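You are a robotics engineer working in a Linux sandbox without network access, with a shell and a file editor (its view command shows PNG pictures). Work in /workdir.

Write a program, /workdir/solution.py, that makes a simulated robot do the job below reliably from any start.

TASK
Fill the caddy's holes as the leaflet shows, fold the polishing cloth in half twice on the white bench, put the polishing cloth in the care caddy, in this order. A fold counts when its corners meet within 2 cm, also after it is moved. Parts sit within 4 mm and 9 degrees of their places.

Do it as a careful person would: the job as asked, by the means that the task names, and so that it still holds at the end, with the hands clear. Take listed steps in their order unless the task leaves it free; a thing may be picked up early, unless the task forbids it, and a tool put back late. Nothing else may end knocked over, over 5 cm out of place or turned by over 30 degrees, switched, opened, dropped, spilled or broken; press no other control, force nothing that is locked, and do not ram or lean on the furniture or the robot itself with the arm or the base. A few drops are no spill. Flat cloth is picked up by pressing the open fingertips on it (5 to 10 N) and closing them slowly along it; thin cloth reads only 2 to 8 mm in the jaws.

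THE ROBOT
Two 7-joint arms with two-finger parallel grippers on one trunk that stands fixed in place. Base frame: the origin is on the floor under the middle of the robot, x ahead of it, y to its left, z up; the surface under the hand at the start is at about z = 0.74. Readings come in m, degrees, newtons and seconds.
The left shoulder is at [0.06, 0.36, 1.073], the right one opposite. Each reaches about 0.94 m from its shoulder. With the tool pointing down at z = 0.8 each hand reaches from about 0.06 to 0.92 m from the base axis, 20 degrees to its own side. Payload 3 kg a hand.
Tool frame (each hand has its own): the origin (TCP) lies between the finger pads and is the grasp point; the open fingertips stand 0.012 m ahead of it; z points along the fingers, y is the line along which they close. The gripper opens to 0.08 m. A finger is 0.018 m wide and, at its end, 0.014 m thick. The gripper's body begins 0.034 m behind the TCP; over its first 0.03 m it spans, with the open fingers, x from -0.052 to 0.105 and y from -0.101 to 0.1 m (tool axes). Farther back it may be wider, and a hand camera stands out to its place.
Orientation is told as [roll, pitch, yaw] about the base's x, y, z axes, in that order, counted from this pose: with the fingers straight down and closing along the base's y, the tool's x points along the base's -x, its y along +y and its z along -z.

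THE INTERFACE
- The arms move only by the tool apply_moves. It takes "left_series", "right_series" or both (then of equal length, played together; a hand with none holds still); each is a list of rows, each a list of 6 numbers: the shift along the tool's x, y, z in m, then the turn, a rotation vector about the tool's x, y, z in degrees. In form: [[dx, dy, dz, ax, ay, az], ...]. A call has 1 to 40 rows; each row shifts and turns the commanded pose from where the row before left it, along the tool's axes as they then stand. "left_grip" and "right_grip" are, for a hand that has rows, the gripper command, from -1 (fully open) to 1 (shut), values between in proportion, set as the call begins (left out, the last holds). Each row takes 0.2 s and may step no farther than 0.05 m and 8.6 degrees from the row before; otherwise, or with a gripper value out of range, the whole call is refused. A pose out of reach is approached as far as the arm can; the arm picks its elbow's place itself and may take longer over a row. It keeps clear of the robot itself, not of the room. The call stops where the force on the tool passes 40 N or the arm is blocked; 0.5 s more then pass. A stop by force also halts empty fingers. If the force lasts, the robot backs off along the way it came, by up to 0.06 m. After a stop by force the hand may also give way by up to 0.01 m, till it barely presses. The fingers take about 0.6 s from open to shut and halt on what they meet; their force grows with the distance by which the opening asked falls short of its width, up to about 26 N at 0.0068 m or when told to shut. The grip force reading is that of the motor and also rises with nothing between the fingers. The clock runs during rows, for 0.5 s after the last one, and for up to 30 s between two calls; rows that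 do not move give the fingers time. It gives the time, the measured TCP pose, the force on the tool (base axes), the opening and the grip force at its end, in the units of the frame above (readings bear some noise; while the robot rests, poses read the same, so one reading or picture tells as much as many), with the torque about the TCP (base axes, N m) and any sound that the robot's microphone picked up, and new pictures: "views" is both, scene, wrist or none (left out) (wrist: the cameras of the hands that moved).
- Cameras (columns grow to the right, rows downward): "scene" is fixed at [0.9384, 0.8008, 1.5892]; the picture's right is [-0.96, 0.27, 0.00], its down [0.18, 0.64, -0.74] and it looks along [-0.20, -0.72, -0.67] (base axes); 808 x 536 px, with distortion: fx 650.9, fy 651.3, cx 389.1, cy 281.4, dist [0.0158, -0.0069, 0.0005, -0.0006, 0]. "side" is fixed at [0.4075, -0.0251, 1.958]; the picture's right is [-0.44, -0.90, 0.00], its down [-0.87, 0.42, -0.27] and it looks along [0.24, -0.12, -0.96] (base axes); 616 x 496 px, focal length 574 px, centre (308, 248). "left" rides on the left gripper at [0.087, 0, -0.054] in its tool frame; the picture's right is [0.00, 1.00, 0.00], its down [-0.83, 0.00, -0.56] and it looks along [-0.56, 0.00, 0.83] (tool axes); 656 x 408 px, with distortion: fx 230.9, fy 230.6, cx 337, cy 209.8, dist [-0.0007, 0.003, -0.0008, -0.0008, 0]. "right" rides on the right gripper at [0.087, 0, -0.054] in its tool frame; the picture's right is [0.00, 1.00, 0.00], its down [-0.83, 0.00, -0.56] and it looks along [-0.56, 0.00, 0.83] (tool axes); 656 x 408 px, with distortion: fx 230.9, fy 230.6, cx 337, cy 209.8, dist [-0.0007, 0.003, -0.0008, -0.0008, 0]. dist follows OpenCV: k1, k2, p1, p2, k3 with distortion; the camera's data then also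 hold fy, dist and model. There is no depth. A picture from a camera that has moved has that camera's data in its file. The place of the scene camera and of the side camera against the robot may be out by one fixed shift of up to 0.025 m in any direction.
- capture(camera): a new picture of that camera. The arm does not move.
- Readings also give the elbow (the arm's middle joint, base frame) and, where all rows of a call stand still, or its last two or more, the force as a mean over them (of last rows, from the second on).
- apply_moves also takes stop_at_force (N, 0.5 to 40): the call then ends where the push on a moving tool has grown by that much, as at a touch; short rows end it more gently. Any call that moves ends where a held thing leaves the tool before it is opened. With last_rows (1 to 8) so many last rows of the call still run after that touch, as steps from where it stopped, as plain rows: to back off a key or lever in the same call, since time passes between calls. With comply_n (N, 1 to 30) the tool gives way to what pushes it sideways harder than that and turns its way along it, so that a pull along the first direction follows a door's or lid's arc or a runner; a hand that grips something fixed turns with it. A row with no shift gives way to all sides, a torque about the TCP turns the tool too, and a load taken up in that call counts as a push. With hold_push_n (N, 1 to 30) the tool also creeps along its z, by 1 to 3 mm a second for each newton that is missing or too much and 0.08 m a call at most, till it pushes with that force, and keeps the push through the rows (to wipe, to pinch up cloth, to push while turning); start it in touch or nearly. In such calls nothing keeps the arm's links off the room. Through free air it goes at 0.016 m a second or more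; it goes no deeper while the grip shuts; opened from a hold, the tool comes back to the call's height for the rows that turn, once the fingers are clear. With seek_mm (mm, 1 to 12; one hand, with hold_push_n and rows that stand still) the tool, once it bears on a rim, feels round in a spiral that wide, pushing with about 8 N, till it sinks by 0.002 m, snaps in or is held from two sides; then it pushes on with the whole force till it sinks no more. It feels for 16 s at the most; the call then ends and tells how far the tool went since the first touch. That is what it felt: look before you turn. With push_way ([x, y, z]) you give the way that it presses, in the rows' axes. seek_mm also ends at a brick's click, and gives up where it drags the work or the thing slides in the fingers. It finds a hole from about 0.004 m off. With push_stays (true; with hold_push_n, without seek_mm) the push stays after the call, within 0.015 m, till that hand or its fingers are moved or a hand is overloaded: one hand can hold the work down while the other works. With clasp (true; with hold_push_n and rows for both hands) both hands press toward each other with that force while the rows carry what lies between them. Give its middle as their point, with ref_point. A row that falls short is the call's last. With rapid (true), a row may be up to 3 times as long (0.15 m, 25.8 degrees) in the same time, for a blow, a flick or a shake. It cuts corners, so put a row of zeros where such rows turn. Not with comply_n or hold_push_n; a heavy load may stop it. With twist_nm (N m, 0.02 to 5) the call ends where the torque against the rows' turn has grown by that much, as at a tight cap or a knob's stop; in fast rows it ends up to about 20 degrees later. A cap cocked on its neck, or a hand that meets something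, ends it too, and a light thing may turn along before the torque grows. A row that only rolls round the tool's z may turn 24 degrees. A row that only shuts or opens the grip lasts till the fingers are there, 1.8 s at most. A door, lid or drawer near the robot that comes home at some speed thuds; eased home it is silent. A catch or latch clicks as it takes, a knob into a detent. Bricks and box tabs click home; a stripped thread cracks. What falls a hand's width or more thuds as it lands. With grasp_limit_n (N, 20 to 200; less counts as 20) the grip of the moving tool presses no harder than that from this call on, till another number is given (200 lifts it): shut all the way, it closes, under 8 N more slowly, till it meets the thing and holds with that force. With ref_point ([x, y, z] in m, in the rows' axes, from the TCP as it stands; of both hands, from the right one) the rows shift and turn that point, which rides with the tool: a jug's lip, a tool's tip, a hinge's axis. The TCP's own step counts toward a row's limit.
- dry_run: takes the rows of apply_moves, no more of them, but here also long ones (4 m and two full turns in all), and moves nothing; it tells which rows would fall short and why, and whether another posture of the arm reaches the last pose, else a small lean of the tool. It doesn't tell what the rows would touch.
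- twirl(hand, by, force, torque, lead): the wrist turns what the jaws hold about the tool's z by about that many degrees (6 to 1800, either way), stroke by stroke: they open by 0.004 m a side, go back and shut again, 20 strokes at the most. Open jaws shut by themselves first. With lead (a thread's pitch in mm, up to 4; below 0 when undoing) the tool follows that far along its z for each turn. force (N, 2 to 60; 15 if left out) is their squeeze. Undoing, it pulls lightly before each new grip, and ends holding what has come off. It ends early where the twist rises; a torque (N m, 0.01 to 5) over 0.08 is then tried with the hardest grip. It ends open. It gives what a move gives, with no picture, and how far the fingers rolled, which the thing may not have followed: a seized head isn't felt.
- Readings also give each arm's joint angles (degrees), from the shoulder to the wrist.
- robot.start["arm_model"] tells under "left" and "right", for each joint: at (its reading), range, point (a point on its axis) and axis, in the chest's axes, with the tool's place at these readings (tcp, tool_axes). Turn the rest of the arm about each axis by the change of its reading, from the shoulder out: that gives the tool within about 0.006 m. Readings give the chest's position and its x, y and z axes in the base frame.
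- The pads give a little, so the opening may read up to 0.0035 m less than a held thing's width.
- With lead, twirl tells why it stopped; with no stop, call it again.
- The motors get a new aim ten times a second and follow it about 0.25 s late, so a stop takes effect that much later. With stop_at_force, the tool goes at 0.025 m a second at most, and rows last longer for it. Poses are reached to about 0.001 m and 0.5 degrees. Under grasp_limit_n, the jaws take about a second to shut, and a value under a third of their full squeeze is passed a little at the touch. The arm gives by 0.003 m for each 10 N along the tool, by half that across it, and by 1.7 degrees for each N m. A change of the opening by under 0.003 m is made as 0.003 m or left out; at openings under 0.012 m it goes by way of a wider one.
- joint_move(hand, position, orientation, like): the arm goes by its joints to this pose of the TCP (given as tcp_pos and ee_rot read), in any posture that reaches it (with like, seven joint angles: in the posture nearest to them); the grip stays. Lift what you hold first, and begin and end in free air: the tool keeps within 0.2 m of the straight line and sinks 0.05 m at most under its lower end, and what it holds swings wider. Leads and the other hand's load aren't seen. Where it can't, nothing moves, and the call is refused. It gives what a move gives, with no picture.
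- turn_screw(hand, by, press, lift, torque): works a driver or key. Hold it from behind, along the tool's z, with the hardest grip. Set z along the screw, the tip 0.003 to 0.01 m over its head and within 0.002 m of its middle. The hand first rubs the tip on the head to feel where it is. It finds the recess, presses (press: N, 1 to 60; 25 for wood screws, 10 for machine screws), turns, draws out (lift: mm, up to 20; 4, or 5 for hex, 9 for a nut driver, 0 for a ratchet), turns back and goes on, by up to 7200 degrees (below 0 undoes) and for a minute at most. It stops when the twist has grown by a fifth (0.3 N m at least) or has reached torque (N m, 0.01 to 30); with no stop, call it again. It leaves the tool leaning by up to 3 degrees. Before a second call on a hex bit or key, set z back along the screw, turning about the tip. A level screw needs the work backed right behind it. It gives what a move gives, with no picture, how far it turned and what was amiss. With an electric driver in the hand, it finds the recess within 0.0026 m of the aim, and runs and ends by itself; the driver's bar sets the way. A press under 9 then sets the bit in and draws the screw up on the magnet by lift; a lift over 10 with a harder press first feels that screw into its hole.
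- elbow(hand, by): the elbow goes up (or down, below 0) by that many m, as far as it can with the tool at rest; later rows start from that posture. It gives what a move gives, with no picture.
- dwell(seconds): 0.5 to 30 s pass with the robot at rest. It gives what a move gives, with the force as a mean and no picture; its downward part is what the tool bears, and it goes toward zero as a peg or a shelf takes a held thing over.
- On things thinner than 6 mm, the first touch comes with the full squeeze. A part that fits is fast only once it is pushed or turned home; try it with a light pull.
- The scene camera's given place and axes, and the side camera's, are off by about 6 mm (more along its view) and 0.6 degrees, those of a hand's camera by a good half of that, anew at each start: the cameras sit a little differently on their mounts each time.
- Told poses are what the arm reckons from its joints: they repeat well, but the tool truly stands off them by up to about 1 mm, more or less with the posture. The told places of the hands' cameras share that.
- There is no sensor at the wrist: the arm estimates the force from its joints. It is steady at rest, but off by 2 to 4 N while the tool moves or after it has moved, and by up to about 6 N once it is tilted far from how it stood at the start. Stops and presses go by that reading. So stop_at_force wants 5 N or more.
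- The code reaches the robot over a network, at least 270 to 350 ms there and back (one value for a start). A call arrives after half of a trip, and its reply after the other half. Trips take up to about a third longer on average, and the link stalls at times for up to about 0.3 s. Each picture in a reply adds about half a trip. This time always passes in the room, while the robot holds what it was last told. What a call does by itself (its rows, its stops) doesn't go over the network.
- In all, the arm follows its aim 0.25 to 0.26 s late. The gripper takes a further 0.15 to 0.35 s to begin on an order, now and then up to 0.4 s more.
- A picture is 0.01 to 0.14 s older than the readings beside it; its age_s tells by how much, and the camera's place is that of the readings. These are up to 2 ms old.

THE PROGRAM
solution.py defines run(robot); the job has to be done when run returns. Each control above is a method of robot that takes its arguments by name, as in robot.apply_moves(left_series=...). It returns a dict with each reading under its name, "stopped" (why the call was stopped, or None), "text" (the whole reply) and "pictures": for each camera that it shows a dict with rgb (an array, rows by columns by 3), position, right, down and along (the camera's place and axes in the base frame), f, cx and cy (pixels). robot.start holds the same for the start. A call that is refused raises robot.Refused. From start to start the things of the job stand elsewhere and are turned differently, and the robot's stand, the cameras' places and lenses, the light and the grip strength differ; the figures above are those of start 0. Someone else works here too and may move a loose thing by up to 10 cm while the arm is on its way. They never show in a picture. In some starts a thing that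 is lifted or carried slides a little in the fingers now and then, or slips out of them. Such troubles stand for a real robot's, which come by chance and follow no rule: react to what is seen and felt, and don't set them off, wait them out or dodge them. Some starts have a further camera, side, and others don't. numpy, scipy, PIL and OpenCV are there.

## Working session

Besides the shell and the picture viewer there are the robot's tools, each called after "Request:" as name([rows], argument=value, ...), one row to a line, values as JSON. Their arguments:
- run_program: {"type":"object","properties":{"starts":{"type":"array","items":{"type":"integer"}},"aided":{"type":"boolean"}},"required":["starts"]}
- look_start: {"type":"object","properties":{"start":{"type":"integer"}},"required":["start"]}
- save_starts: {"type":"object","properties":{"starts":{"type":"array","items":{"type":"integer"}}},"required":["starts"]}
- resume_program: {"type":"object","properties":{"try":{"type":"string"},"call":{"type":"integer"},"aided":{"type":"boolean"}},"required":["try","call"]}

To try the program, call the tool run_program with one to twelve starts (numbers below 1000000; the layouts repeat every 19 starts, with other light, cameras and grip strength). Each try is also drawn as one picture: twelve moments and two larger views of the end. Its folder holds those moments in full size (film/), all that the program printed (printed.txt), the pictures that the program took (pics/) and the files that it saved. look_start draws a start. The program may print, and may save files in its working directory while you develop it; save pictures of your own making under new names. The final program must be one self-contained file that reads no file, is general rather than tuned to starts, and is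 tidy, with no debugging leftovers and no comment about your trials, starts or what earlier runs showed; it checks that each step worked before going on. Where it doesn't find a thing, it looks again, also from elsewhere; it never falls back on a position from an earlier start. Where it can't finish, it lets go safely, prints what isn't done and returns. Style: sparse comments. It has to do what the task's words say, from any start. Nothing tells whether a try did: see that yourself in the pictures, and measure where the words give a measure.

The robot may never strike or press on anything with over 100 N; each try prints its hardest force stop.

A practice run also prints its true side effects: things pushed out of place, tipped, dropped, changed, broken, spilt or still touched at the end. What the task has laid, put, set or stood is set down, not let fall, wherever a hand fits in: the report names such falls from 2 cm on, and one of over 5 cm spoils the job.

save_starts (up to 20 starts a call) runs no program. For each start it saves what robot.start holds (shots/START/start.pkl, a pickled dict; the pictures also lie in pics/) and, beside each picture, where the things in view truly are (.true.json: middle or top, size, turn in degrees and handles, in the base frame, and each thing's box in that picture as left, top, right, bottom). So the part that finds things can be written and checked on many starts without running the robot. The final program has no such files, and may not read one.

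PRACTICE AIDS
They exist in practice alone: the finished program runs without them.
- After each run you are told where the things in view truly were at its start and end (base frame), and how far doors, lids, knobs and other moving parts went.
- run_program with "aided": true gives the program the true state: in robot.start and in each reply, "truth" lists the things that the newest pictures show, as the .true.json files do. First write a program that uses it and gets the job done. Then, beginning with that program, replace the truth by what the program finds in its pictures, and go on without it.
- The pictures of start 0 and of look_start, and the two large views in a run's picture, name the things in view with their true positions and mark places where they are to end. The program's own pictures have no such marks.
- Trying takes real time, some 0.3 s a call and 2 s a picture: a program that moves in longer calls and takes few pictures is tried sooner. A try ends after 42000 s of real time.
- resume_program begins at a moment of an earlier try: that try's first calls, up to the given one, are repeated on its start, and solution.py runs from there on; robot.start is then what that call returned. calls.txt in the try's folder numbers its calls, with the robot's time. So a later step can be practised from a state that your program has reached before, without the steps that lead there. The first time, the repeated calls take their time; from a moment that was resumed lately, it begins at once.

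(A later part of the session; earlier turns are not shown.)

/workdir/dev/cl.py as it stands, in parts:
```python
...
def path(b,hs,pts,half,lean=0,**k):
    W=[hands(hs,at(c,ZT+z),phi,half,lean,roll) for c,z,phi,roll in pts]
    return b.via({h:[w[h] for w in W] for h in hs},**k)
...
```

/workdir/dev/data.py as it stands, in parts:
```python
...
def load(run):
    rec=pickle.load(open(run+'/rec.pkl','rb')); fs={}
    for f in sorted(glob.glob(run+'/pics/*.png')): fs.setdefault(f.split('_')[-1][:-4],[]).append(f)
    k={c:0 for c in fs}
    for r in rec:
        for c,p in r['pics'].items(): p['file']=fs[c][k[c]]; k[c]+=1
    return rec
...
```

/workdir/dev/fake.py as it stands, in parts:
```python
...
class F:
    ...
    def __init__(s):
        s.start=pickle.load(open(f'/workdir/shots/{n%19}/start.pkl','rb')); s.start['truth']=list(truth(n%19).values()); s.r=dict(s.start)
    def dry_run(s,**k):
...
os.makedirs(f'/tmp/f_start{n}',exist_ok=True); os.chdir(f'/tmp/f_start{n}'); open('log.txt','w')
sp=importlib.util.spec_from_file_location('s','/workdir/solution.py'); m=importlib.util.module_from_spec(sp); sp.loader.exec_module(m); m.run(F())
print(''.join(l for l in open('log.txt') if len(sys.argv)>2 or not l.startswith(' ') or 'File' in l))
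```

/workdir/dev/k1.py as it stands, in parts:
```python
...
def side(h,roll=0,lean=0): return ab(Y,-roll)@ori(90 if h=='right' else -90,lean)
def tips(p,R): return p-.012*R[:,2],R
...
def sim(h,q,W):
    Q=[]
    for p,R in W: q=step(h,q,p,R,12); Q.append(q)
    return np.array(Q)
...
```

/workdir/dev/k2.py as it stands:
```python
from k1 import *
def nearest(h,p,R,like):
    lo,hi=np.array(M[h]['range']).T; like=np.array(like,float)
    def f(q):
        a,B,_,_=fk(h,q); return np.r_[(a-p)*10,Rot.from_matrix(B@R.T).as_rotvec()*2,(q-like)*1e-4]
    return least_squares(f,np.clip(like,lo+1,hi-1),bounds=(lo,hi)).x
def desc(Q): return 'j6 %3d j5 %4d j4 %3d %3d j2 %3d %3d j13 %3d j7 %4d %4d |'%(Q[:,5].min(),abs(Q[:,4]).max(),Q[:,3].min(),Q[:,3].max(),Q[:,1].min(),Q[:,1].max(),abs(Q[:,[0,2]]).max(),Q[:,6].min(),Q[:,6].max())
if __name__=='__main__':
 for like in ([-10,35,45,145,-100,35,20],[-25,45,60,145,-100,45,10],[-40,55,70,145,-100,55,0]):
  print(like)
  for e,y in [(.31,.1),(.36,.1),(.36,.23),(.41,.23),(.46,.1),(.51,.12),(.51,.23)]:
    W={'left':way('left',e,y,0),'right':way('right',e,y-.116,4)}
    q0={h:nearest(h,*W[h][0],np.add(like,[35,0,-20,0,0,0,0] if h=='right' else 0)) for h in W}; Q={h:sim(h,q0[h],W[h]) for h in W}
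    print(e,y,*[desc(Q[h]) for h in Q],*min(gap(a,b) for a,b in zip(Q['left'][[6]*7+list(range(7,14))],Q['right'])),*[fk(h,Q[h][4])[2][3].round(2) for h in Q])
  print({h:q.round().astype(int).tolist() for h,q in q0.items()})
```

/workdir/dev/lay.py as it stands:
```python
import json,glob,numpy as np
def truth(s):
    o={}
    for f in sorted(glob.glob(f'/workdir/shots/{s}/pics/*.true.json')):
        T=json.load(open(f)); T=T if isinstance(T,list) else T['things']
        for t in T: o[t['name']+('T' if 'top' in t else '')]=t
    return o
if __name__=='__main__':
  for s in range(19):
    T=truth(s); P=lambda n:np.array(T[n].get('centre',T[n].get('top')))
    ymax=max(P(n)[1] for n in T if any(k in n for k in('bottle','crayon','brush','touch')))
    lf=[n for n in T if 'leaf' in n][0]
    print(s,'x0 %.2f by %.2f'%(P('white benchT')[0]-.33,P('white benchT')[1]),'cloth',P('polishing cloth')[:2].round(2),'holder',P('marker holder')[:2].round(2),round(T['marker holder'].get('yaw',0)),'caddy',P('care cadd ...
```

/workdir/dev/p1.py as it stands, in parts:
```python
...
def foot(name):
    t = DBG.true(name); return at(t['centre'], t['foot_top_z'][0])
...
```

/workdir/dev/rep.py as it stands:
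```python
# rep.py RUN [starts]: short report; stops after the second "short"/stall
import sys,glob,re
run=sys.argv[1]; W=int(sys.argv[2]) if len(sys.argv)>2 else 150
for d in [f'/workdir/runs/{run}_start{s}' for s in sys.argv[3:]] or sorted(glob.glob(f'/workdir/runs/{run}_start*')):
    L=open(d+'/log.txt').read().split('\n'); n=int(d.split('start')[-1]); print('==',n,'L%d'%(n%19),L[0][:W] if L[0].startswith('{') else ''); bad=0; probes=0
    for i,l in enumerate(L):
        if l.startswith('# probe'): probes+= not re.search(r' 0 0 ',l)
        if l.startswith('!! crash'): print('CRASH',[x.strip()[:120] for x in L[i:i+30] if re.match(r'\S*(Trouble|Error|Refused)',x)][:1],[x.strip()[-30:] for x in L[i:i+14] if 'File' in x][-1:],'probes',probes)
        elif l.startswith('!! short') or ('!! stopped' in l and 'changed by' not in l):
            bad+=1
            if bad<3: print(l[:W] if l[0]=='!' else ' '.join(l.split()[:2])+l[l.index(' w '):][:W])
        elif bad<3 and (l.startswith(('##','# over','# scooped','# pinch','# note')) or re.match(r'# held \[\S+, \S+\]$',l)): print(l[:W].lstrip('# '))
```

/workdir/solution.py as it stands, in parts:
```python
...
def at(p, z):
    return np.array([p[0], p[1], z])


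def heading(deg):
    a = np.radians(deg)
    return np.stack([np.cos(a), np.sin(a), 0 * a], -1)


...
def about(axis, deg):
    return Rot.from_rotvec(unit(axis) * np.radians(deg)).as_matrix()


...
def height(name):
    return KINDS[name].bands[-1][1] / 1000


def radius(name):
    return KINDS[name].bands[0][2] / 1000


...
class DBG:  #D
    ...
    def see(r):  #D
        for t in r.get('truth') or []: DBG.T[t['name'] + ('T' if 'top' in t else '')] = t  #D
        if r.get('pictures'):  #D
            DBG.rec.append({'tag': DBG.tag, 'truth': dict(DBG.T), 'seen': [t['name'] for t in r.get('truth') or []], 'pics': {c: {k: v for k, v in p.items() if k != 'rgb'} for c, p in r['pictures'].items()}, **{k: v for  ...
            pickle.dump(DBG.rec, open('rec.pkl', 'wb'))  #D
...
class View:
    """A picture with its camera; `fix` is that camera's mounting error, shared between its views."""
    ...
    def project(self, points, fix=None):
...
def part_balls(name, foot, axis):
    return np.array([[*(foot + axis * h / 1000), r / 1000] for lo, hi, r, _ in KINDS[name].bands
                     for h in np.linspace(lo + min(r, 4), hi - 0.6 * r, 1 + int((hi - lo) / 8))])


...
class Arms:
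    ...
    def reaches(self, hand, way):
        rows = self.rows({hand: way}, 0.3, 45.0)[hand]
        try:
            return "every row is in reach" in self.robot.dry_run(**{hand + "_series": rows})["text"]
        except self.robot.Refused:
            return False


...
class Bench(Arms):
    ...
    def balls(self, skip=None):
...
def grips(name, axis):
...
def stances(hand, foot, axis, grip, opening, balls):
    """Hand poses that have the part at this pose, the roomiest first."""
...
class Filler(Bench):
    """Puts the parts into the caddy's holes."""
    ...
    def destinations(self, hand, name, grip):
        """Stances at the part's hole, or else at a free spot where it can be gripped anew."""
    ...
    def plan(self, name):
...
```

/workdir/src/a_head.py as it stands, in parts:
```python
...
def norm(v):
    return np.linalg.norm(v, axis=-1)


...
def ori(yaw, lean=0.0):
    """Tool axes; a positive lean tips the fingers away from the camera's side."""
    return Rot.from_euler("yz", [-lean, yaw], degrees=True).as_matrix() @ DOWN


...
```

```bash
cd /workdir/dev; cat > k3.py <<'E'
from k2 import *
def way2(h,e,y,lean,roll=28):
    R=side(h,roll,lean); a=R[:,1]*np.sign(R[0,1]); st=lambda o,z,w=.08:tips(np.array([e-.008-o,y,.7415+z])+a*w/2,R)
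    s=np.array([e-.008,y,.7415])
    return [st(.03,.08),st(.03,-.005),st(.022,-.025),st(0,.003),st(0,.003,0)]+[tips(s+X*u+Z*z,side(h,roll*r,lean)) for u,z,r in [(.001,.023,.9),(.005,.058,.7),(.016,.095,.4),(.038,.124,.15),(.07,.133,0),(.16,.116,0),(.23,.06,0),(.27,.01,0),(.27,.14,0)]]
for P,likes in (({'left':([.5,.48,1.06],-60),'right':([.5,-.48,1.06],60)},([-80,40,80,137,-50,75,-70],[-85,55,85,137,-60,85,-70])),({'left':([.5,.3,1.],-90),'right':([.5,-.12,1.],90)},([-60,40,80,137,-50,70,-60],[-60,55,80,137,-60,85,-50]))):
 for like in likes:
  q0={h:nearest(h,np.array(P[h][0]),ori(P[h][1]),like) for h in P}; print({h:q.round().astype(int).tolist() for h,q in q0.items()})
  for e,y in [(.31,.1),(.31,.17),(.36,.1),(.36,.23),(.36,.3),(.41,.23),(.46,.1),(.51,.12),(.51,.23)]:
    W={'left':way2('left',e,y,5),'right':way2('right',e,y-.116,5)}
    Q={h:sim(h,q0[h],W[h]) for h in W}
    print(e,y,*[desc(Q[h]) for h in Q],*min(gap(a,b) for a,b in zip(Q['left'],Q['right'])),round(max(np.linalg.norm(fk(h,q)[0]-w[0]) for h in Q for q,w in zip(Q[h],W[h])),3))
E
python k3.py
```

```text
{'left': [-115, 49, 112, 133, -46, 76, -39], 'right': [-115, 49, 112, 133, -46, 76, -39]}
0.31 0.1 j6 -33 j5  163 j4  74 162 j2 -58   5 j13 164 j7   51  108 | j6 -33 j5  163 j4  54 152 j2 -67  -7 j13 164 j7   44  113 | -0.009 fore fore 0.144
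0.31 0.17 j6  -1 j5  139 j4 125 172 j2 -13  38 j13 107 j7  -95   56 | j6 -10 j5   66 j4 101 146 j2 -46  -9 j13 164 j7  -70   48 | 0.045 w7 w7 0.015
0.36 0.1 j6 -33 j5  163 j4  51 152 j2 -68 -11 j13 164 j7   61  104 | j6 -33 j5  158 j4  18 148 j2 -83 -18 j13 164 j7   36  119 | -0.019 fore fore 0.241
0.36 0.23 j6  25 j5  146 j4 114 171 j2  31  59 j13  96 j7  -44   31 | j6  -3 j5   24 j4  78 135 j2 -57 -19 j13 164 j7  -64    4 | 0.045 w7 w7 0.015
0.36 0.3 j6  34 j5  152 j4 116 174 j2  43  62 j13 114 j7  -48    7 | j6   5 j5   23 j4  59 123 j2 -67 -27 j13 164 j7  -56   -4 | 0.045 w7 w7 0.013
0.41 0.23 j6  28 j5  142 j4 103 163 j2  34  64 j13  88 j7  -47   25 | j6  -3 j5   25 j4  62 132 j2 -66 -25 j13 162 j7  -64  -30 | 0.045 w7 w7 0.0
0.46 0.1 j6  28 j5  125 j4  82 145 j2  26  70 j13  73 j7  -44   37 | j6  33 j5  116 j4  71 136 j2  29  74 j13  68 j7  -41   38 | 0.045 w7 w7 0.0
0.51 0.12 j6  31 j5  124 j4  67 140 j2  34  76 j13  72 j7  -50   27 | j6  35 j5  111 j4  40 128 j2  35  85 j13  65 j7  -51   31 | 0.045 w7 w7 0.0
0.51 0.23 j6  30 j5  132 j4  77 147 j2  40  75 j13  77 j7  -55   15 | j6  38 j5   98 j4  14 113 j2  41  89 j13  59 j7  -58   26 | 0.045 w7 w7 0.052
{'left': [-111, 58, 111, 132, -53, 83, -35], 'right': [-111, 58, 111, 132, -53, 83, -35]}
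0.31 0.1 j6  31 j5  129 j4 115 164 j2  30  60 j13  94 j7  -28   54 | j6  30 j5  117 j4 107 152 j2  17  61 j13  82 j7  -24   57 | 0.045 w7 w7 0.0
0.31 0.17 j6  39 j5  141 j4 120 174 j2  42  63 j13  96 j7  -32   44 | j6  68 j5  121 j4  96 143 j2  64  86 j13  86 j7  -14   43 | 0.045 w7 w7 0.005
0.36 0.1 j6  38 j5  130 j4 105 159 j2  35  66 j13  86 j7  -31   45 | j6  36 j5  119 j4  97 148 j2  27  67 j13  78 j7  -28   49 | 0.045 w7 w7 0.0
0.36 0.23 j6  45 j5  147 j4 113 173 j2  52  69 j13  94 j7  -39   20 | j6  43 j5  104 j4  76 129 j2  35  73 j13  68 j7  -26   44 | 0.045 w7 w7 0.0
0.36 0.3 j6  45 j5  152 j4 115 174 j2  60  72 j13 117 j7  -44   -2 | j6  45 j5   95 j4  56 116 j2  40  79 j13  62 j7  -28   40 | 0.045 w7 w7 0.034
0.41 0.23 j6  45 j5  142 j4 103 165 j2  53  72 j13  88 j7  -43   15 | j6  45 j5  105 j4  59 124 j2  40  80 j13  68 j7  -32   38 | 0.045 w7 w7 0.0
0.46 0.1 j6  43 j5  127 j4  81 146 j2  44  76 j13  79 j7  -41   29 | j6  44 j5  119 j4  70 137 j2  42  79 j13  74 j7  -38   33 | 0.045 w7 w7 0.0
0.51 0.12 j6  44 j5  126 j4  67 141 j2  49  81 j13  77 j7  -48   20 | j6  46 j5  115 j4  40 128 j2  47  88 j13  72 j7  -50   26 | 0.045 w7 w7 0.0
0.51 0.23 j6  44 j5  133 j4  76 149 j2  56  80 j13  81 j7  -53    6 | j6  37 j5  105 j4  32 113 j2  39  84 j13  68 j7  -54   24 | 0.045 w7 w7 0.163
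{'left': [-93, 49, 106, 140, -51, 69, -44], 'right': [-62, 35, 97, 130, -41, 61, -32]}
0.31 0.1 j6  16 j5  128 j4 116 163 j2  14  55 j13  99 j7  -31   59 | j6 -26 j5   67 j4 110 156 j2 -56  -2 j13 164 j7  -78   40 | 0.045 w7 w7 0.004
0.31 0.17 j6  21 j5  140 j4 121 173 j2  23  55 j13 102 j7  -36   51 | j6  32 j5  108 j4  98 142 j2  21  62 j13  71 j7  -23   55 | 0.045 w7 w7 0.0
0.36 0.1 j6  27 j5  129 j4 106 158 j2  21  62 j13  86 j7  -34   49 | j6  27 j5  117 j4  97 147 j2  17  62 j13  74 j7  -31   52 | 0.045 w7 w7 0.0
0.36 0.23 j6  29 j5  146 j4 114 171 j2  35  61 j13  95 j7  -43   29 | j6  40 j5  102 j4  76 129 j2  32  71 j13  65 j7  -27   45 | 0.045 w7 w7 0.0
0.36 0.3 j6  34 j5  152 j4 116 174 j2  43  62 j13 114 j7  -49    7 | j6  45 j5   95 j4  56 116 j2  39  79 j13  62 j7  -28   40 | 0.045 w7 w7 0.013
0.41 0.23 j6  32 j5  142 j4 103 163 j2  38  66 j13  88 j7  -46   23 | j6  40 j5  102 j4  60 124 j2  35  77 j13  63 j7  -34   39 | 0.045 w7 w7 0.0
0.46 0.1 j6  35 j5  126 j4  82 145 j2  34  73 j13  76 j7  -42   33 | j6  31 j5  115 j4  71 136 j2  28  73 j13  67 j7  -41   39 | 0.045 w7 w7 0.0
0.51 0.12 j6  35 j5  125 j4  67 140 j2  38  78 j13  74 j7  -49   25 | j6  33 j5  110 j4  41 128 j2  34  84 j13  63 j7  -51   31 | 0.045 w7 w7 0.0
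0.51 0.23 j6  33 j5  132 j4  76 147 j2  43  75 j13  78 j7  -55   13 | j6  39 j5   99 j4  35 113 j2  42  81 j13  60 j7  -53   26 | 0.045 w7 w7 0.067
{'left': [-87, 63, 106, 138, -61, 80, -38], 'right': [-59, 52, 98, 129, -55, 73, -23]}
0.31 0.1 j6  50 j5  131 j4 115 166 j2  49  70 j13  91 j7  -24   46 | j6  43 j5  119 j4 106 153 j2  34  67 j13  84 j7  -21   53 | 0.045 w7 w7 0.0
0.31 0.17 j6  51 j5  142 j4 120 174 j2  54  70 j13  94 j7  -29   37 | j6  47 j5  112 j4  97 142 j2  37  70 j13  79 j7  -18   51 | 0.045 w7 w7 0.017
0.36 0.1 j6  52 j5  132 j4 105 160 j2  52  74 j13  87 j7  -28   38 | j6  45 j5  120 j4  96 148 j2  38  71 j13  81 j7  -26   46 | 0.045 w7 w7 0.0
0.36 0.23 j6  52 j5  148 j4 113 174 j2  60  74 j13  95 j7  -37   15 | j6  52 j5  108 j4  75 129 j2  44  78 j13  74 j7  -23   42 | 0.045 w7 w7 0.003
0.36 0.3 j6  48 j5  153 j4 115 174 j2  64  75 j13 118 j7  -43   -5 | j6  55 j5  103 j4  56 116 j2  49  84 j13  71 j7  -26   38 | 0.045 w7 w7 0.04
0.41 0.23 j6  52 j5  143 j4 102 166 j2  62  77 j13  88 j7  -41   10 | j6  52 j5  108 j4  59 124 j2  47  83 j13  73 j7  -31   36 | 0.045 w7 w7 0.0
0.46 0.1 j6  53 j5  129 j4  81 147 j2  56  81 j13  82 j7  -39   23 | j6  47 j5  119 j4  70 137 j2  45  80 j13  76 j7  -38   32 | 0.045 w7 w7 0.0
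0.51 0.12 j6  52 j5  128 j4  66 142 j2  59  85 j13  81 j7  -47   15 | j6  47 j5  116 j4  40 128 j2  49  88 j13  73 j7  -50   25 | 0.045 w7 w7 0.0
0.51 0.23 j6  49 j5  134 j4  76 150 j2  64  84 j13  83 j7  -52    1 | j6  50 j5  107 j4   6 113 j2  54  99 j13  70 j7  -63   24 | 0.045 w7 w7 0.152
```

```bash
cd /workdir; grep -E '^#' runs/023_start391/log.txt | grep -A60 'plan brush' | cut -c1-110 | head -52; python - <<'E'
import pickle,numpy as np
r=pickle.load(open('runs/023_start391/rec.pkl','rb'))
for x in r:
    if 'brush' in x['tag']:
        t=[v for n,v in x['truth'].items() if 'brush' in n and 'centre' in v][0]; print(x['tag'],t['centre'],t['tilt'],t.get('yaw'),x['right_tcp_pos'],x['right_ee_rot'],x['right_grip_width'])
print(t)
E
```

```text
# plan brush right -12 0.049 0.049 [ 0.5277 -0.225   0.748 ]
# hover brush ([0.6, -0.4, 0.1], 0) 1.0 0.54
# held (19.0, np.float64(2.3), 0, 0.63, 0.3) brush ([-0.2, 1.1, -1.6], 2) 1.0 0
# hole brush [-0.5, -0.2]
# probe brush 0 0 25.7
# probe brush 2.5 0 25.5
# probe brush -2.5 0 25.7
# probe brush 0 2.5 25.5
# probe brush 0 -2.5 25.4
# probe brush 2.6 2.6 25.5
# probe brush -2.6 -2.6 25.4
# probe brush 2.6 -2.6 24.7
# probe brush -2.6 2.6 25.1
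# probe brush 5 0 24.6
# probe brush -5 0 25.2
# probe brush 0 5 25.2
# probe brush 0 -5 24.7
# held (18.0, np.float64(5.7), 0, 0.55, 0.28) brush ([0.9, 0.2, -1.9], 6) 1.0 0
# hole brush [-0.6, -0.2]
# probe brush 0 0 25.3
# probe brush 2.5 0 25.0
# probe brush -2.5 0 25.1
# probe brush 0 2.5 25.1
# probe brush 0 -2.5 24.7
# probe brush 2.6 2.6 24.6
# probe brush -2.6 -2.6 24.7
# probe brush 2.6 -2.6 24.0
# probe brush -2.6 2.6 24.4
# probe brush 5 0 23.8
# probe brush -5 0 24.1
# probe brush 0 5 23.9
# probe brush 0 -5 23.8
# held (16.0, np.float64(8.0), 0, 0.55, 0.28) brush ([1.1, -0.0, -0.9], 7) 0.99 0
# hole brush [-0.7, -0.5]
# probe brush 0 0 25.3
# probe brush 2.5 0 25.1
# probe brush -2.5 0 24.9
# probe brush 0 2.5 24.9
# probe brush 0 -2.5 25.1
# probe brush 2.6 2.6 24.3
# probe brush -2.6 -2.6 24.6
# probe brush 2.6 -2.6 24.4
# probe brush -2.6 2.6 23.9
# probe brush 5 0 23.7
# probe brush -5 0 23.7
# probe brush 0 5 23.5
# probe brush 0 -5 23.6
## flat [[-1,0],[-1,-1],[0,-1],[1,0]]
# held [2.3, 2.2]
# twist 0
## hoist [[14,6,20],[-287,8,24],[-283,-4,20],[0,0,22]] 0.914 0.1 D 301
## strip near [[0,3,-1],[-13,-18,-6]] far [[0,0,-1],[-14,-6,-1]] over [9,22] seen [[-9,-153],[299,-145],[303,8
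hover brush [0.531, -0.073, 0.797] 0 -91.0 [0.531, -0.0729, 0.8946] [0.0, 12.4, 36.3] 0.0372
carry brush [0.559, -0.171, 0.892] 2 -74.0 [0.5596, -0.1684, 0.9352] [-0.1, 11.9, 60.9] 0.0148
carry brush [0.555, -0.172, 0.894] 6 -74.0 [0.5579, -0.1681, 0.9357] [0.0, 11.8, 61.0] 0.0146
carry brush [0.555, -0.173, 0.895] 7 -74.0 [0.5589, -0.1679, 0.9355] [-0.1, 12.0, 61.1] 0.0144
{'name': 'stencil brush', 'centre': [0.555, -0.173, 0.895], 'size': [0.016, 0.016, 0.102], 'yaw': -74.0, 'tilt': 7, 'foot_top_z': [0.844, 0.947]}
```

```bash
cd /workdir; grep -E '^#' runs/023_start392/log.txt | grep -A8 'plan brush' | cut -c1-110;  grep -E '^#' runs/023_start397/log.txt | grep -A8 'plan red' | cut -c1-110; for d in runs/023_*; do grep -E '^# probe' $d/log.txt | awk '{printf "%s(%s,%s)%s ", substr($3,1,3), $(NF-2), $(NF-1), $NF}' | cut -c1-230; echo; done; python - <<'E'
import pickle,numpy as np
r=pickle.load(open('/workdir/runs/023_start397/rec.pkl','rb'))
x=[x for x in r if 'search' in x['tag']][-1]
for n,t in x['truth'].items():
    if 'centre' in t and 'leg' not in n: print(n,t['centre'],t.get('tilt'),t.get('yaw'))
E
```

```text
# plan brush right -12 0.049 0.049 [ 0.5706 -0.3523  0.748 ]
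# hover brush ([0.4, 1.1, 0.1], 0) 1.0 0.6
# held (18.0, np.float64(2.3), 0, 0.78, 0.37) brush ([0.9, 1.0, 0.8], 3) 1.0 0
# hole brush [-0.0, 1.1]
# probe brush 0 0 27.7
# probe brush 2.5 0 0.1
# seated 167 brush ([1.0, -0.4, 0.1], 0) 1.0 0
# plan red crayon right -36 0.049 0.04 [ 0.5699 -0.3874  0.748 ]
# hover red crayon ([-0.3, 0.6, 0.0], 0) 1.0 0.59
# plan red crayon right -48 0.047 0.037 [ 0.4969 -0.3609  0.748 ]
# hover red crayon ([-0.5, -1.8, 0.0], 0) 1.0 0.56
# locate red crayon ([0.3, -0.6, 0.0], 90) 0.0 0.81
# locate red crayon ([0.1, -0.3, -0.0], 90) 0.0 0.79
## flat [[0,-1],[0,0],[-1,-1],[2,-1]]
# held [2.1, 2.0]
# twist 0
## hoist [[14,5,20],[-286,7,23],[-283,-6,20],[0,0,23]] 0.913 0.09 D 300
## strip near [[-1,3,-1],[-14,-17,-5]] far [[1,1,-1],[-13,-4,-1]] over [5,18] seen [[-11,-152],[294,-148],[301
pol(0,0)0.1 oil(0,0)0.7 mar(0,0)-0.0 bru(0,0)0.2 red(0,0)-0.4 yel(0,0)0.1 

pol(0,0)1.4 oil(0,0)0.7 mar(0,0)-0.0 bru(0,0)-0.5 red(0,0)0.2 yel(0,0)-0.0 

pol(0,0)3.7 oil(0,0)-0.6 mar(0,0)-0.6 bru(0,0)-0.2 red(0,0)-0.4 yel(0,0)0.2 

pol(0,0)2.5 oil(0,0)0.2 mar(0,0)-0.0 bru(0,0)-0.5 red(0,0)-0.4 yel(0,0)0.3 

pol(0,0)0.5 oil(0,0)0.7 mar(0,0)0.2 bru(0,0)25.7 bru(2.5,0)25.5 bru(-2.5,0)25.7 bru(0,2.5)25.5 bru(0,-2.5)25.4 bru(2.6,2.6)25.5 bru(-2.6,-2.6)25.4 bru(2.6,-2.6)24.7 bru(-2.6,2.6)25.1 bru(5,0)24.6 bru(-5,0)25.2 bru(0,5)25.2 bru(0,-

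pol(0,0)0.5 oil(0,0)0.4 mar(0,0)-0.3 bru(0,0)27.7 bru(2.5,0)0.1 red(0,0)0.3 yel(0,0)-0.2 

pol(0,0)1.6 oil(0,0)0.1 mar(0,0)-0.0 bru(0,0)0.1 red(0,0)0.3 yel(0,0)-0.0 

pol(0,0)0.5 oil(0,0)0.3 mar(0,0)0.4 bru(0,0)0.3 red(0,0)2.2 yel(0,0)0.0 

pol(0,0)0.1 oil(0,0)-0.1 mar(0,0)0.9 bru(0,0)-0.3 red(0,0)-0.6 yel(0,0)-0.4 

pol(0,0)-3.0 oil(0,0)0.5 mar(0,0)-0.4 bru(0,0)0.1 red(0,0)0.4 yel(0,0)0.5 

pol(0,0)0.3 oil(0,0)0.0 mar(0,0)0.4 bru(0,0)0.1 

pol(0,0)-2.1 oil(0,0)-0.1 mar(0,0)-0.6 bru(0,0)0.0 red(0,0)-3.4 yel(0,0)-0.0 

care caddy [0.549, -0.25, 0.758] 0 -171.0
polish bottle [0.664, -0.334, 0.806] 0 51.0
oil bottle [0.608, -0.343, 0.799] 0 137.0
yellow wax crayon [0.4, -0.05, 0.776] 0 -149.0
touch-up marker [0.567, -0.35, 0.796] 0 -92.0
red wax crayon [0.611, -0.041, 0.75] 90 66.0
stencil brush [0.53, -0.355, 0.799] 0 -68.0
polishing cloth [0.577, 0.24, 0.74] None None
marker holder [0.539, 0.017, 0.75] 0 -93.0
care kit leaflet [0.911, 0.058, 0.873] 0 -92.0
```

```bash
cd /workdir; grep -h '^# held (' runs/02[13]_*/log.txt | sed -E 's/np.float64//; s/[(),]|\[|\]//g' | awk '{print $3, $4, "tilt", $(NF-2)}' | sort | uniq -c | sort -k1nr | head -40 | column -c 200; grep -l 'locate.*, 9[0-9])\|locate.*, [78][0-9])' runs/02[13]_*/log.txt; for f in $(grep -l 'locate.*, 9[0-9])\|locate.*, [78][0-9])' runs/021_*/log.txt); do echo $f; grep -E '^#|crash' $f | grep -A14 -m1 'locate.*, [789][0-9])' | cut -c1-120; done
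```

```text
runs/023_start397/log.txtbash: column: command not found
```

```bash
cd /workdir; grep -h '^# held (' runs/02[13]_*/log.txt | sed -E 's/np.float64//; s/[(),]|\[|\]//g' | awk '{print "slide", $3, "swing", $4, "tilt", $(NF-2)}' | sort | uniq -c | sort -k1nr | head -40 | paste - - - ; ls -d runs/021*; python dev/rep.py 021 120 | head -40
```

```text
     23 slide 0.0 swing 0.0 tilt 0	     10 slide -1.0 swing 0.0 tilt 0	      8 slide 0.0 swing 0.0 tilt 1
      5 slide 2.0 swing 0.0 tilt 0	      4 slide 1.0 swing 0.0 tilt 0	      3 slide 0.0 swing -1.1 tilt 0
      3 slide 1.0 swing -1.1 tilt 0	      2 slide -2.0 swing 0.0 tilt 0	      2 slide 0.0 swing -1.1 tilt 1
      2 slide 1.0 swing 0.0 tilt 1	      2 slide 3.0 swing 0.0 tilt 0	      1 slide -1.0 swing 0.0 tilt 1
      1 slide -2.0 swing -1.1 tilt 1	      1 slide -2.0 swing 0.0 tilt 2	      1 slide -3.0 swing 0.0 tilt 0
      1 slide -4.0 swing 0.0 tilt 1	      1 slide 0.0 swing -2.3 tilt 0	      1 slide 0.0 swing 0.0 tilt 4
      1 slide 0.0 swing 1.1 tilt 1	      1 slide 1.0 swing -1.1 tilt 1	      1 slide 11.0 swing 0.0 tilt 0
      1 slide 16.0 swing 8.0 tilt 7	      1 slide 18.0 swing 2.3 tilt 3	      1 slide 18.0 swing 5.7 tilt 6
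      1 slide 19.0 swing -8.0 tilt 0	      1 slide 19.0 swing 2.3 tilt 2	      1 slide 2.0 swing -1.1 tilt 0
      1 slide 2.0 swing -1.1 tilt 1	      1 slide 3.0 swing -4.6 tilt 1	      1 slide 3.0 swing 0.0 tilt 1
      1 slide 3.0 swing 1.1 tilt 1	      1 slide 5.0 swing -6.9 tilt 1	      1 slide 6.0 swing -1.1 tilt 1
runs/021_start209
runs/021_start225
== 209 L0 
== 225 L16 
```

```bash
cd /workdir; grep -h '^# held (' runs/02[13]_*/log.txt | sed -E 's/np.float64//' | grep -v -E '\((-?[0-3].0), \(-?(0.0|1.1)\)' | cut -c1-110; grep -h '^# held (' runs/02[13]_*/log.txt | grep -E ', [2-9]\) ' | cut -c1-110
```

```text
# held (0.0, (-2.3), 0, 0.74, 0.64) marker ([0.7, 0.7, 0.3], 0) 1.0 0
# held (3.0, (-4.6), 0, 0.64, 0.45) polish bottle ([2.7, 0.6, 0.7], 1) 1.0 0
# held (-4.0, (0.0), 0, 0.58, 0.53) red crayon ([-0.2, 2.0, 3.6], 1) 1.0 0
# held (19.0, (2.3), 0, 0.63, 0.3) brush ([-0.2, 1.1, -1.6], 2) 1.0 0
# held (18.0, (5.7), 0, 0.55, 0.28) brush ([0.9, 0.2, -1.9], 6) 1.0 0
# held (16.0, (8.0), 0, 0.55, 0.28) brush ([1.1, -0.0, -0.9], 7) 0.99 0
# held (18.0, (2.3), 0, 0.78, 0.37) brush ([0.9, 1.0, 0.8], 3) 1.0 0
# held (6.0, (-1.1), 0, 0.62, 0.56) polish bottle ([0.2, -0.0, -2.6], 1) 1.0 0
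# held (11.0, (0.0), 0, 0.75, 0.52) brush ([-0.4, 0.3, 0.4], 0) 1.0 0
# held (5.0, (-6.9), 0, 0.48, 0.35) polish bottle ([-3.3, 3.5, -1.4], 1) 0.99 0
# held (19.0, (-8.0), 0, 0.64, 0.5) red crayon ([-3.3, 1.6, -18.1], 0) 0.99 0
# held (0.0, np.float64(0.0), 0, 0.63, 0.63) polish bottle ([2.4, -1.3, -0.3], 4) 1.0 0
# held (19.0, np.float64(2.3), 0, 0.63, 0.3) brush ([-0.2, 1.1, -1.6], 2) 1.0 0
# held (18.0, np.float64(5.7), 0, 0.55, 0.28) brush ([0.9, 0.2, -1.9], 6) 1.0 0
# held (16.0, np.float64(8.0), 0, 0.55, 0.28) brush ([1.1, -0.0, -0.9], 7) 0.99 0
# held (18.0, np.float64(2.3), 0, 0.78, 0.37) brush ([0.9, 1.0, 0.8], 3) 1.0 0
# held (-2.0, np.float64(0.0), 0, 0.55, 0.47) yellow crayon ([-0.0, 1.0, 2.3], 2) 1.0 0
```

```bash
cd /workdir; cat > dev/mc.py <<'E'
# lying-part planner on random poses: python dev/mc.py N
import sys,pickle,os,numpy as np,importlib.util,collections
sys.path.insert(0,'/workdir/dev')
from lay import truth
sp=importlib.util.spec_from_file_location('s','/workdir/solution.py'); m=importlib.util.module_from_spec(sp); sp.loader.exec_module(m); m.L=lambda *a:m.__dict__.update(last=a)
class F:
    class Refused(Exception): pass
    def __init__(s,n): s.start=pickle.load(open(f'/workdir/shots/{n%19}/start.pkl','rb'))
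    def dry_run(s,**k): return {'text':'every row is in reach'}
def job(n,name):
    T=truth(n%19); j=m.Filler(F(n)); f=lambda k:next(t for q,t in T.items() if all(w in q for w in k.split()) and 'centre' in t and ('holder' in k)==('holder' in q))
    j.edge=T['white benchT']['top'][0]-.35; c=T['care caddy']; j.caddy=np.r_[c['centre'][:2],c['yaw']+90]; h=T['marker holder']; j.holder=np.r_[h['centre'][:2],h['yaw']+90]
    N=list(m.KINDS); j.seated=N[:N.index(name)]; j.parts={k:(np.array(f(k)['centre'])-m.Z*m.height(k)/2,m.Z) for k in N[N.index(name):]}; j.cloth=np.array(T['polishing cloth']['centre']); return j
if __name__=='__main__':
    j=job(17,'red crayon')
    for a in (66,156,246,336):
        j.parts['red crayon']=(np.array([.611,-.041,.75])-m.heading(a)*.036,m.heading(a))
        try: j.plan('red crayon'); print(a,m.last)
        except m.Trouble: print(a,'none',[(g.lean,len(m.stances('right',*j.parts['red crayon'],g,.042,j.balls('red crayon'))),len(j.destinations('right','red crayon',g))) for g in m.grips('red crayon',m.heading(a))])
    rng=np.random.default_rng(0); C=collections.Counter()
    for i in range(int(sys.argv[1])):
        name=list(m.KINDS)[i%6]; n=rng.integers(19); j=job(n,name); B=j.balls(name); p0=j.parts[name][0]
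        for _ in range(100):
            u=rng.random()**3; c=p0+(m.at(j.caddy,0)-p0)*u+rng.normal(size=3)*.05; ax=m.heading(rng.uniform(0,360)); loc=(c-m.at(j.caddy,0))@m.about(m.Z,j.caddy[2])
            tray=abs(loc[:2]).max()<.13; foot=m.at(c,(m.TRAY if tray else m.BENCH)+m.radius(name))-ax*m.height(name)/2; own=m.part_balls(name,foot,ax); low=B.copy(); low[(low[:,3]==.002),2]=foot[2]
            if c[0]>j.edge+.02 and (m.norm(own[:,None,:3]-low[:,:3])-own[:,3:]-low[:,3]).min()>0: break
        j.parts[name]=(foot,ax)
        try: j.plan(name); g=m.last[-1]; r='hole' if g[2]==m.SOCKET else 'stand' if g[2]==m.BENCH else 'relay'
        except m.Trouble: r='NONE'
        C[name,'tray' if tray else 'bench',r]+=1
    for name in m.KINDS: print(name,{k[1:]:v for k,v in sorted(C.items()) if k[0]==name})
E
time python dev/mc.py 240
```

```text
66 ('# plan', 'red crayon', 'right', -88, np.float64(0.015), np.float64(-0.084), array([0.61, 0.15, 0.74]))
156 none [(48, 0, 7), (58, 0, 3), (-62, 0, 24), (-70, 0, 19), (-78, 0, 13), (75, 0, 3), (-88, 0, 12), (88, 0, 3)]
246 ('# plan', 'red crayon', 'right', -88, np.float64(0.04), np.float64(-0.084), array([0.61, 0.15, 0.74]))
336 ('# plan', 'red crayon', 'right', -88, np.float64(0.034), np.float64(-0.084), array([0.61, 0.15, 0.74]))
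polish bottle {('bench', 'NONE'): 22, ('bench', 'hole'): 8, ('bench', 'stand'): 2, ('tray', 'NONE'): 4, ('tray', 'hole'): 3, ('tray', 'stand'): 1}
oil bottle {('bench', 'NONE'): 19, ('bench', 'hole'): 10, ('bench', 'stand'): 1, ('tray', 'NONE'): 2, ('tray', 'hole'): 4, ('tray', 'relay'): 3, ('tray', 'stand'): 1}
marker {('bench', 'NONE'): 12, ('bench', 'hole'): 3, ('bench', 'relay'): 1, ('tray', 'NONE'): 8, ('tray', 'hole'): 7, ('tray', 'relay'): 5, ('tray', 'stand'): 4}
brush {('bench', 'NONE'): 12, ('bench', 'hole'): 4, ('bench', 'relay'): 5, ('bench', 'stand'): 3, ('tray', 'NONE'): 10, ('tray', 'hole'): 3, ('tray', 'relay'): 2, ('tray', 'stand'): 1}
red crayon {('bench', 'NONE'): 17, ('bench', 'hole'): 4, ('bench', 'relay'): 3, ('bench', 'stand'): 10, ('tray', 'NONE'): 2, ('tray', 'relay'): 1, ('tray', 'stand'): 3}
yellow crayon {('bench', 'NONE'): 11, ('bench', 'hole'): 14, ('bench', 'relay'): 2, ('bench', 'stand'): 5, ('tray', 'NONE'): 5, ('tray', 'hole'): 2, ('tray', 'relay'): 1}
real	0m11.849s
user	0m10.004s
sys	0m0.480s
```

```bash
cd /workdir; ls v | head -50 | tr '\n' ' '; ls start0/pics shots/17/pics
```

```text
a.png leaf.png ov.txt scene0.png scene1.png scene2.png shots/17/pics:
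000_left.json
000_left.png
000_left.true.json
000_right.json
000_right.png
000_right.true.json
000_scene.json
000_scene.png
000_scene.true.json
000_side.json
000_side.png
000_side.true.json

start0/pics:
000_left.json
000_left.png
000_right.json
000_right.png
000_scene.json
000_scene.png
000_side.json
000_side.png
```

View /workdir/shots/17/pics/000_scene.png

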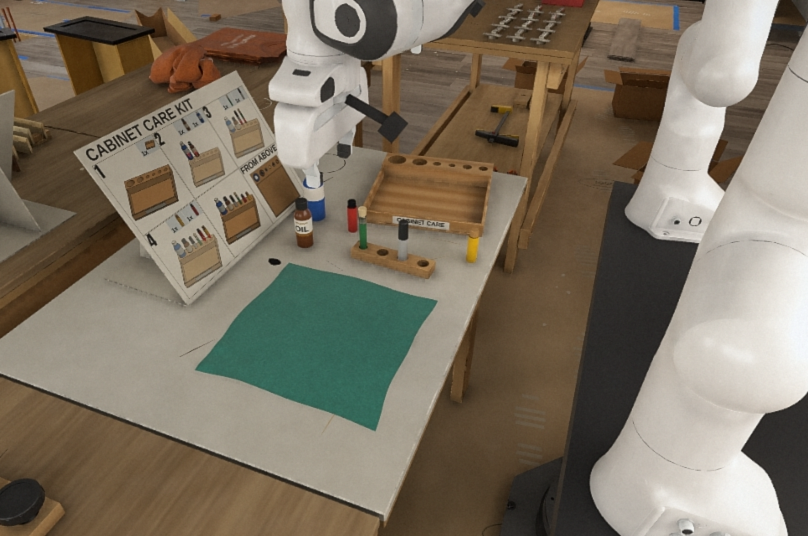

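```bash
cd /workdir; python - <<'E'
import cv2,numpy as np,pickle,sys,importlib.util
sys.path.insert(0,'dev')
sp=importlib.util.spec_from_file_location('s','solution.py'); m=importlib.util.module_from_spec(sp); sp.loader.exec_module(m)
ims=[]
for n in range(19):
    S=pickle.load(open(f'shots/{n}/start.pkl','rb')); pic=S['pictures']['scene']; v=m.View(pic,np.zeros(6))
    for h in m.HANDS:
        p=np.array(S[h+'_tcp_pos']); R=m.Rot.from_euler('xyz',S[h+'_ee_rot'],degrees=True).as_matrix()@m.DOWN
        c=v.project((p-R[:,2]*.06)[None])[0]; d=np.linalg.norm(v.given-p); r=int(.15*v.f[0]/d)
        if c[0]-r<0 or c[1]-r<0 or c[0]+r>pic['rgb'].shape[1] or c[1]+r>pic['rgb'].shape[0]: continue
        x0,y0=int(c[0]-r),int(c[1]-r); k=400/(2*r); im=cv2.resize(pic['rgb'][y0:y0+2*r,x0:x0+2*r,::-1],(400,400),interpolation=cv2.INTER_CUBIC).copy()
        B=np.array([[x,y,-.034] for x,y in((-.052,-.101),(.105,-.101),(.105,.101),(-.052,.101))]); uv=(v.project(p+B@R.T)-[x0,y0])*k
        cv2.polylines(im,[uv.astype(np.int32)],True,(0,0,255),1); cv2.circle(im,tuple(((v.project(p[None])[0]-[x0,y0])*k).astype(int)),3,(0,255,0),-1)
        dd=(p-v.given)@R/d; cv2.putText(im,f'{n}{h[0]} {dd.round(2)}',(3,15),0,.5,(0,255,255),1); ims.append((abs(dd[2]),abs(dd[0]),im))
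ims.sort(key=lambda a:a[0]); print(len(ims)); a=ims[:4]+sorted(ims[4:],key=lambda a:-a[1])[:4]
cv2.imwrite('v/a.png',np.vstack([np.hstack([x[2] for x in a[i:i+4]]) for i in (0,4)]))
E
```

```text
25
```

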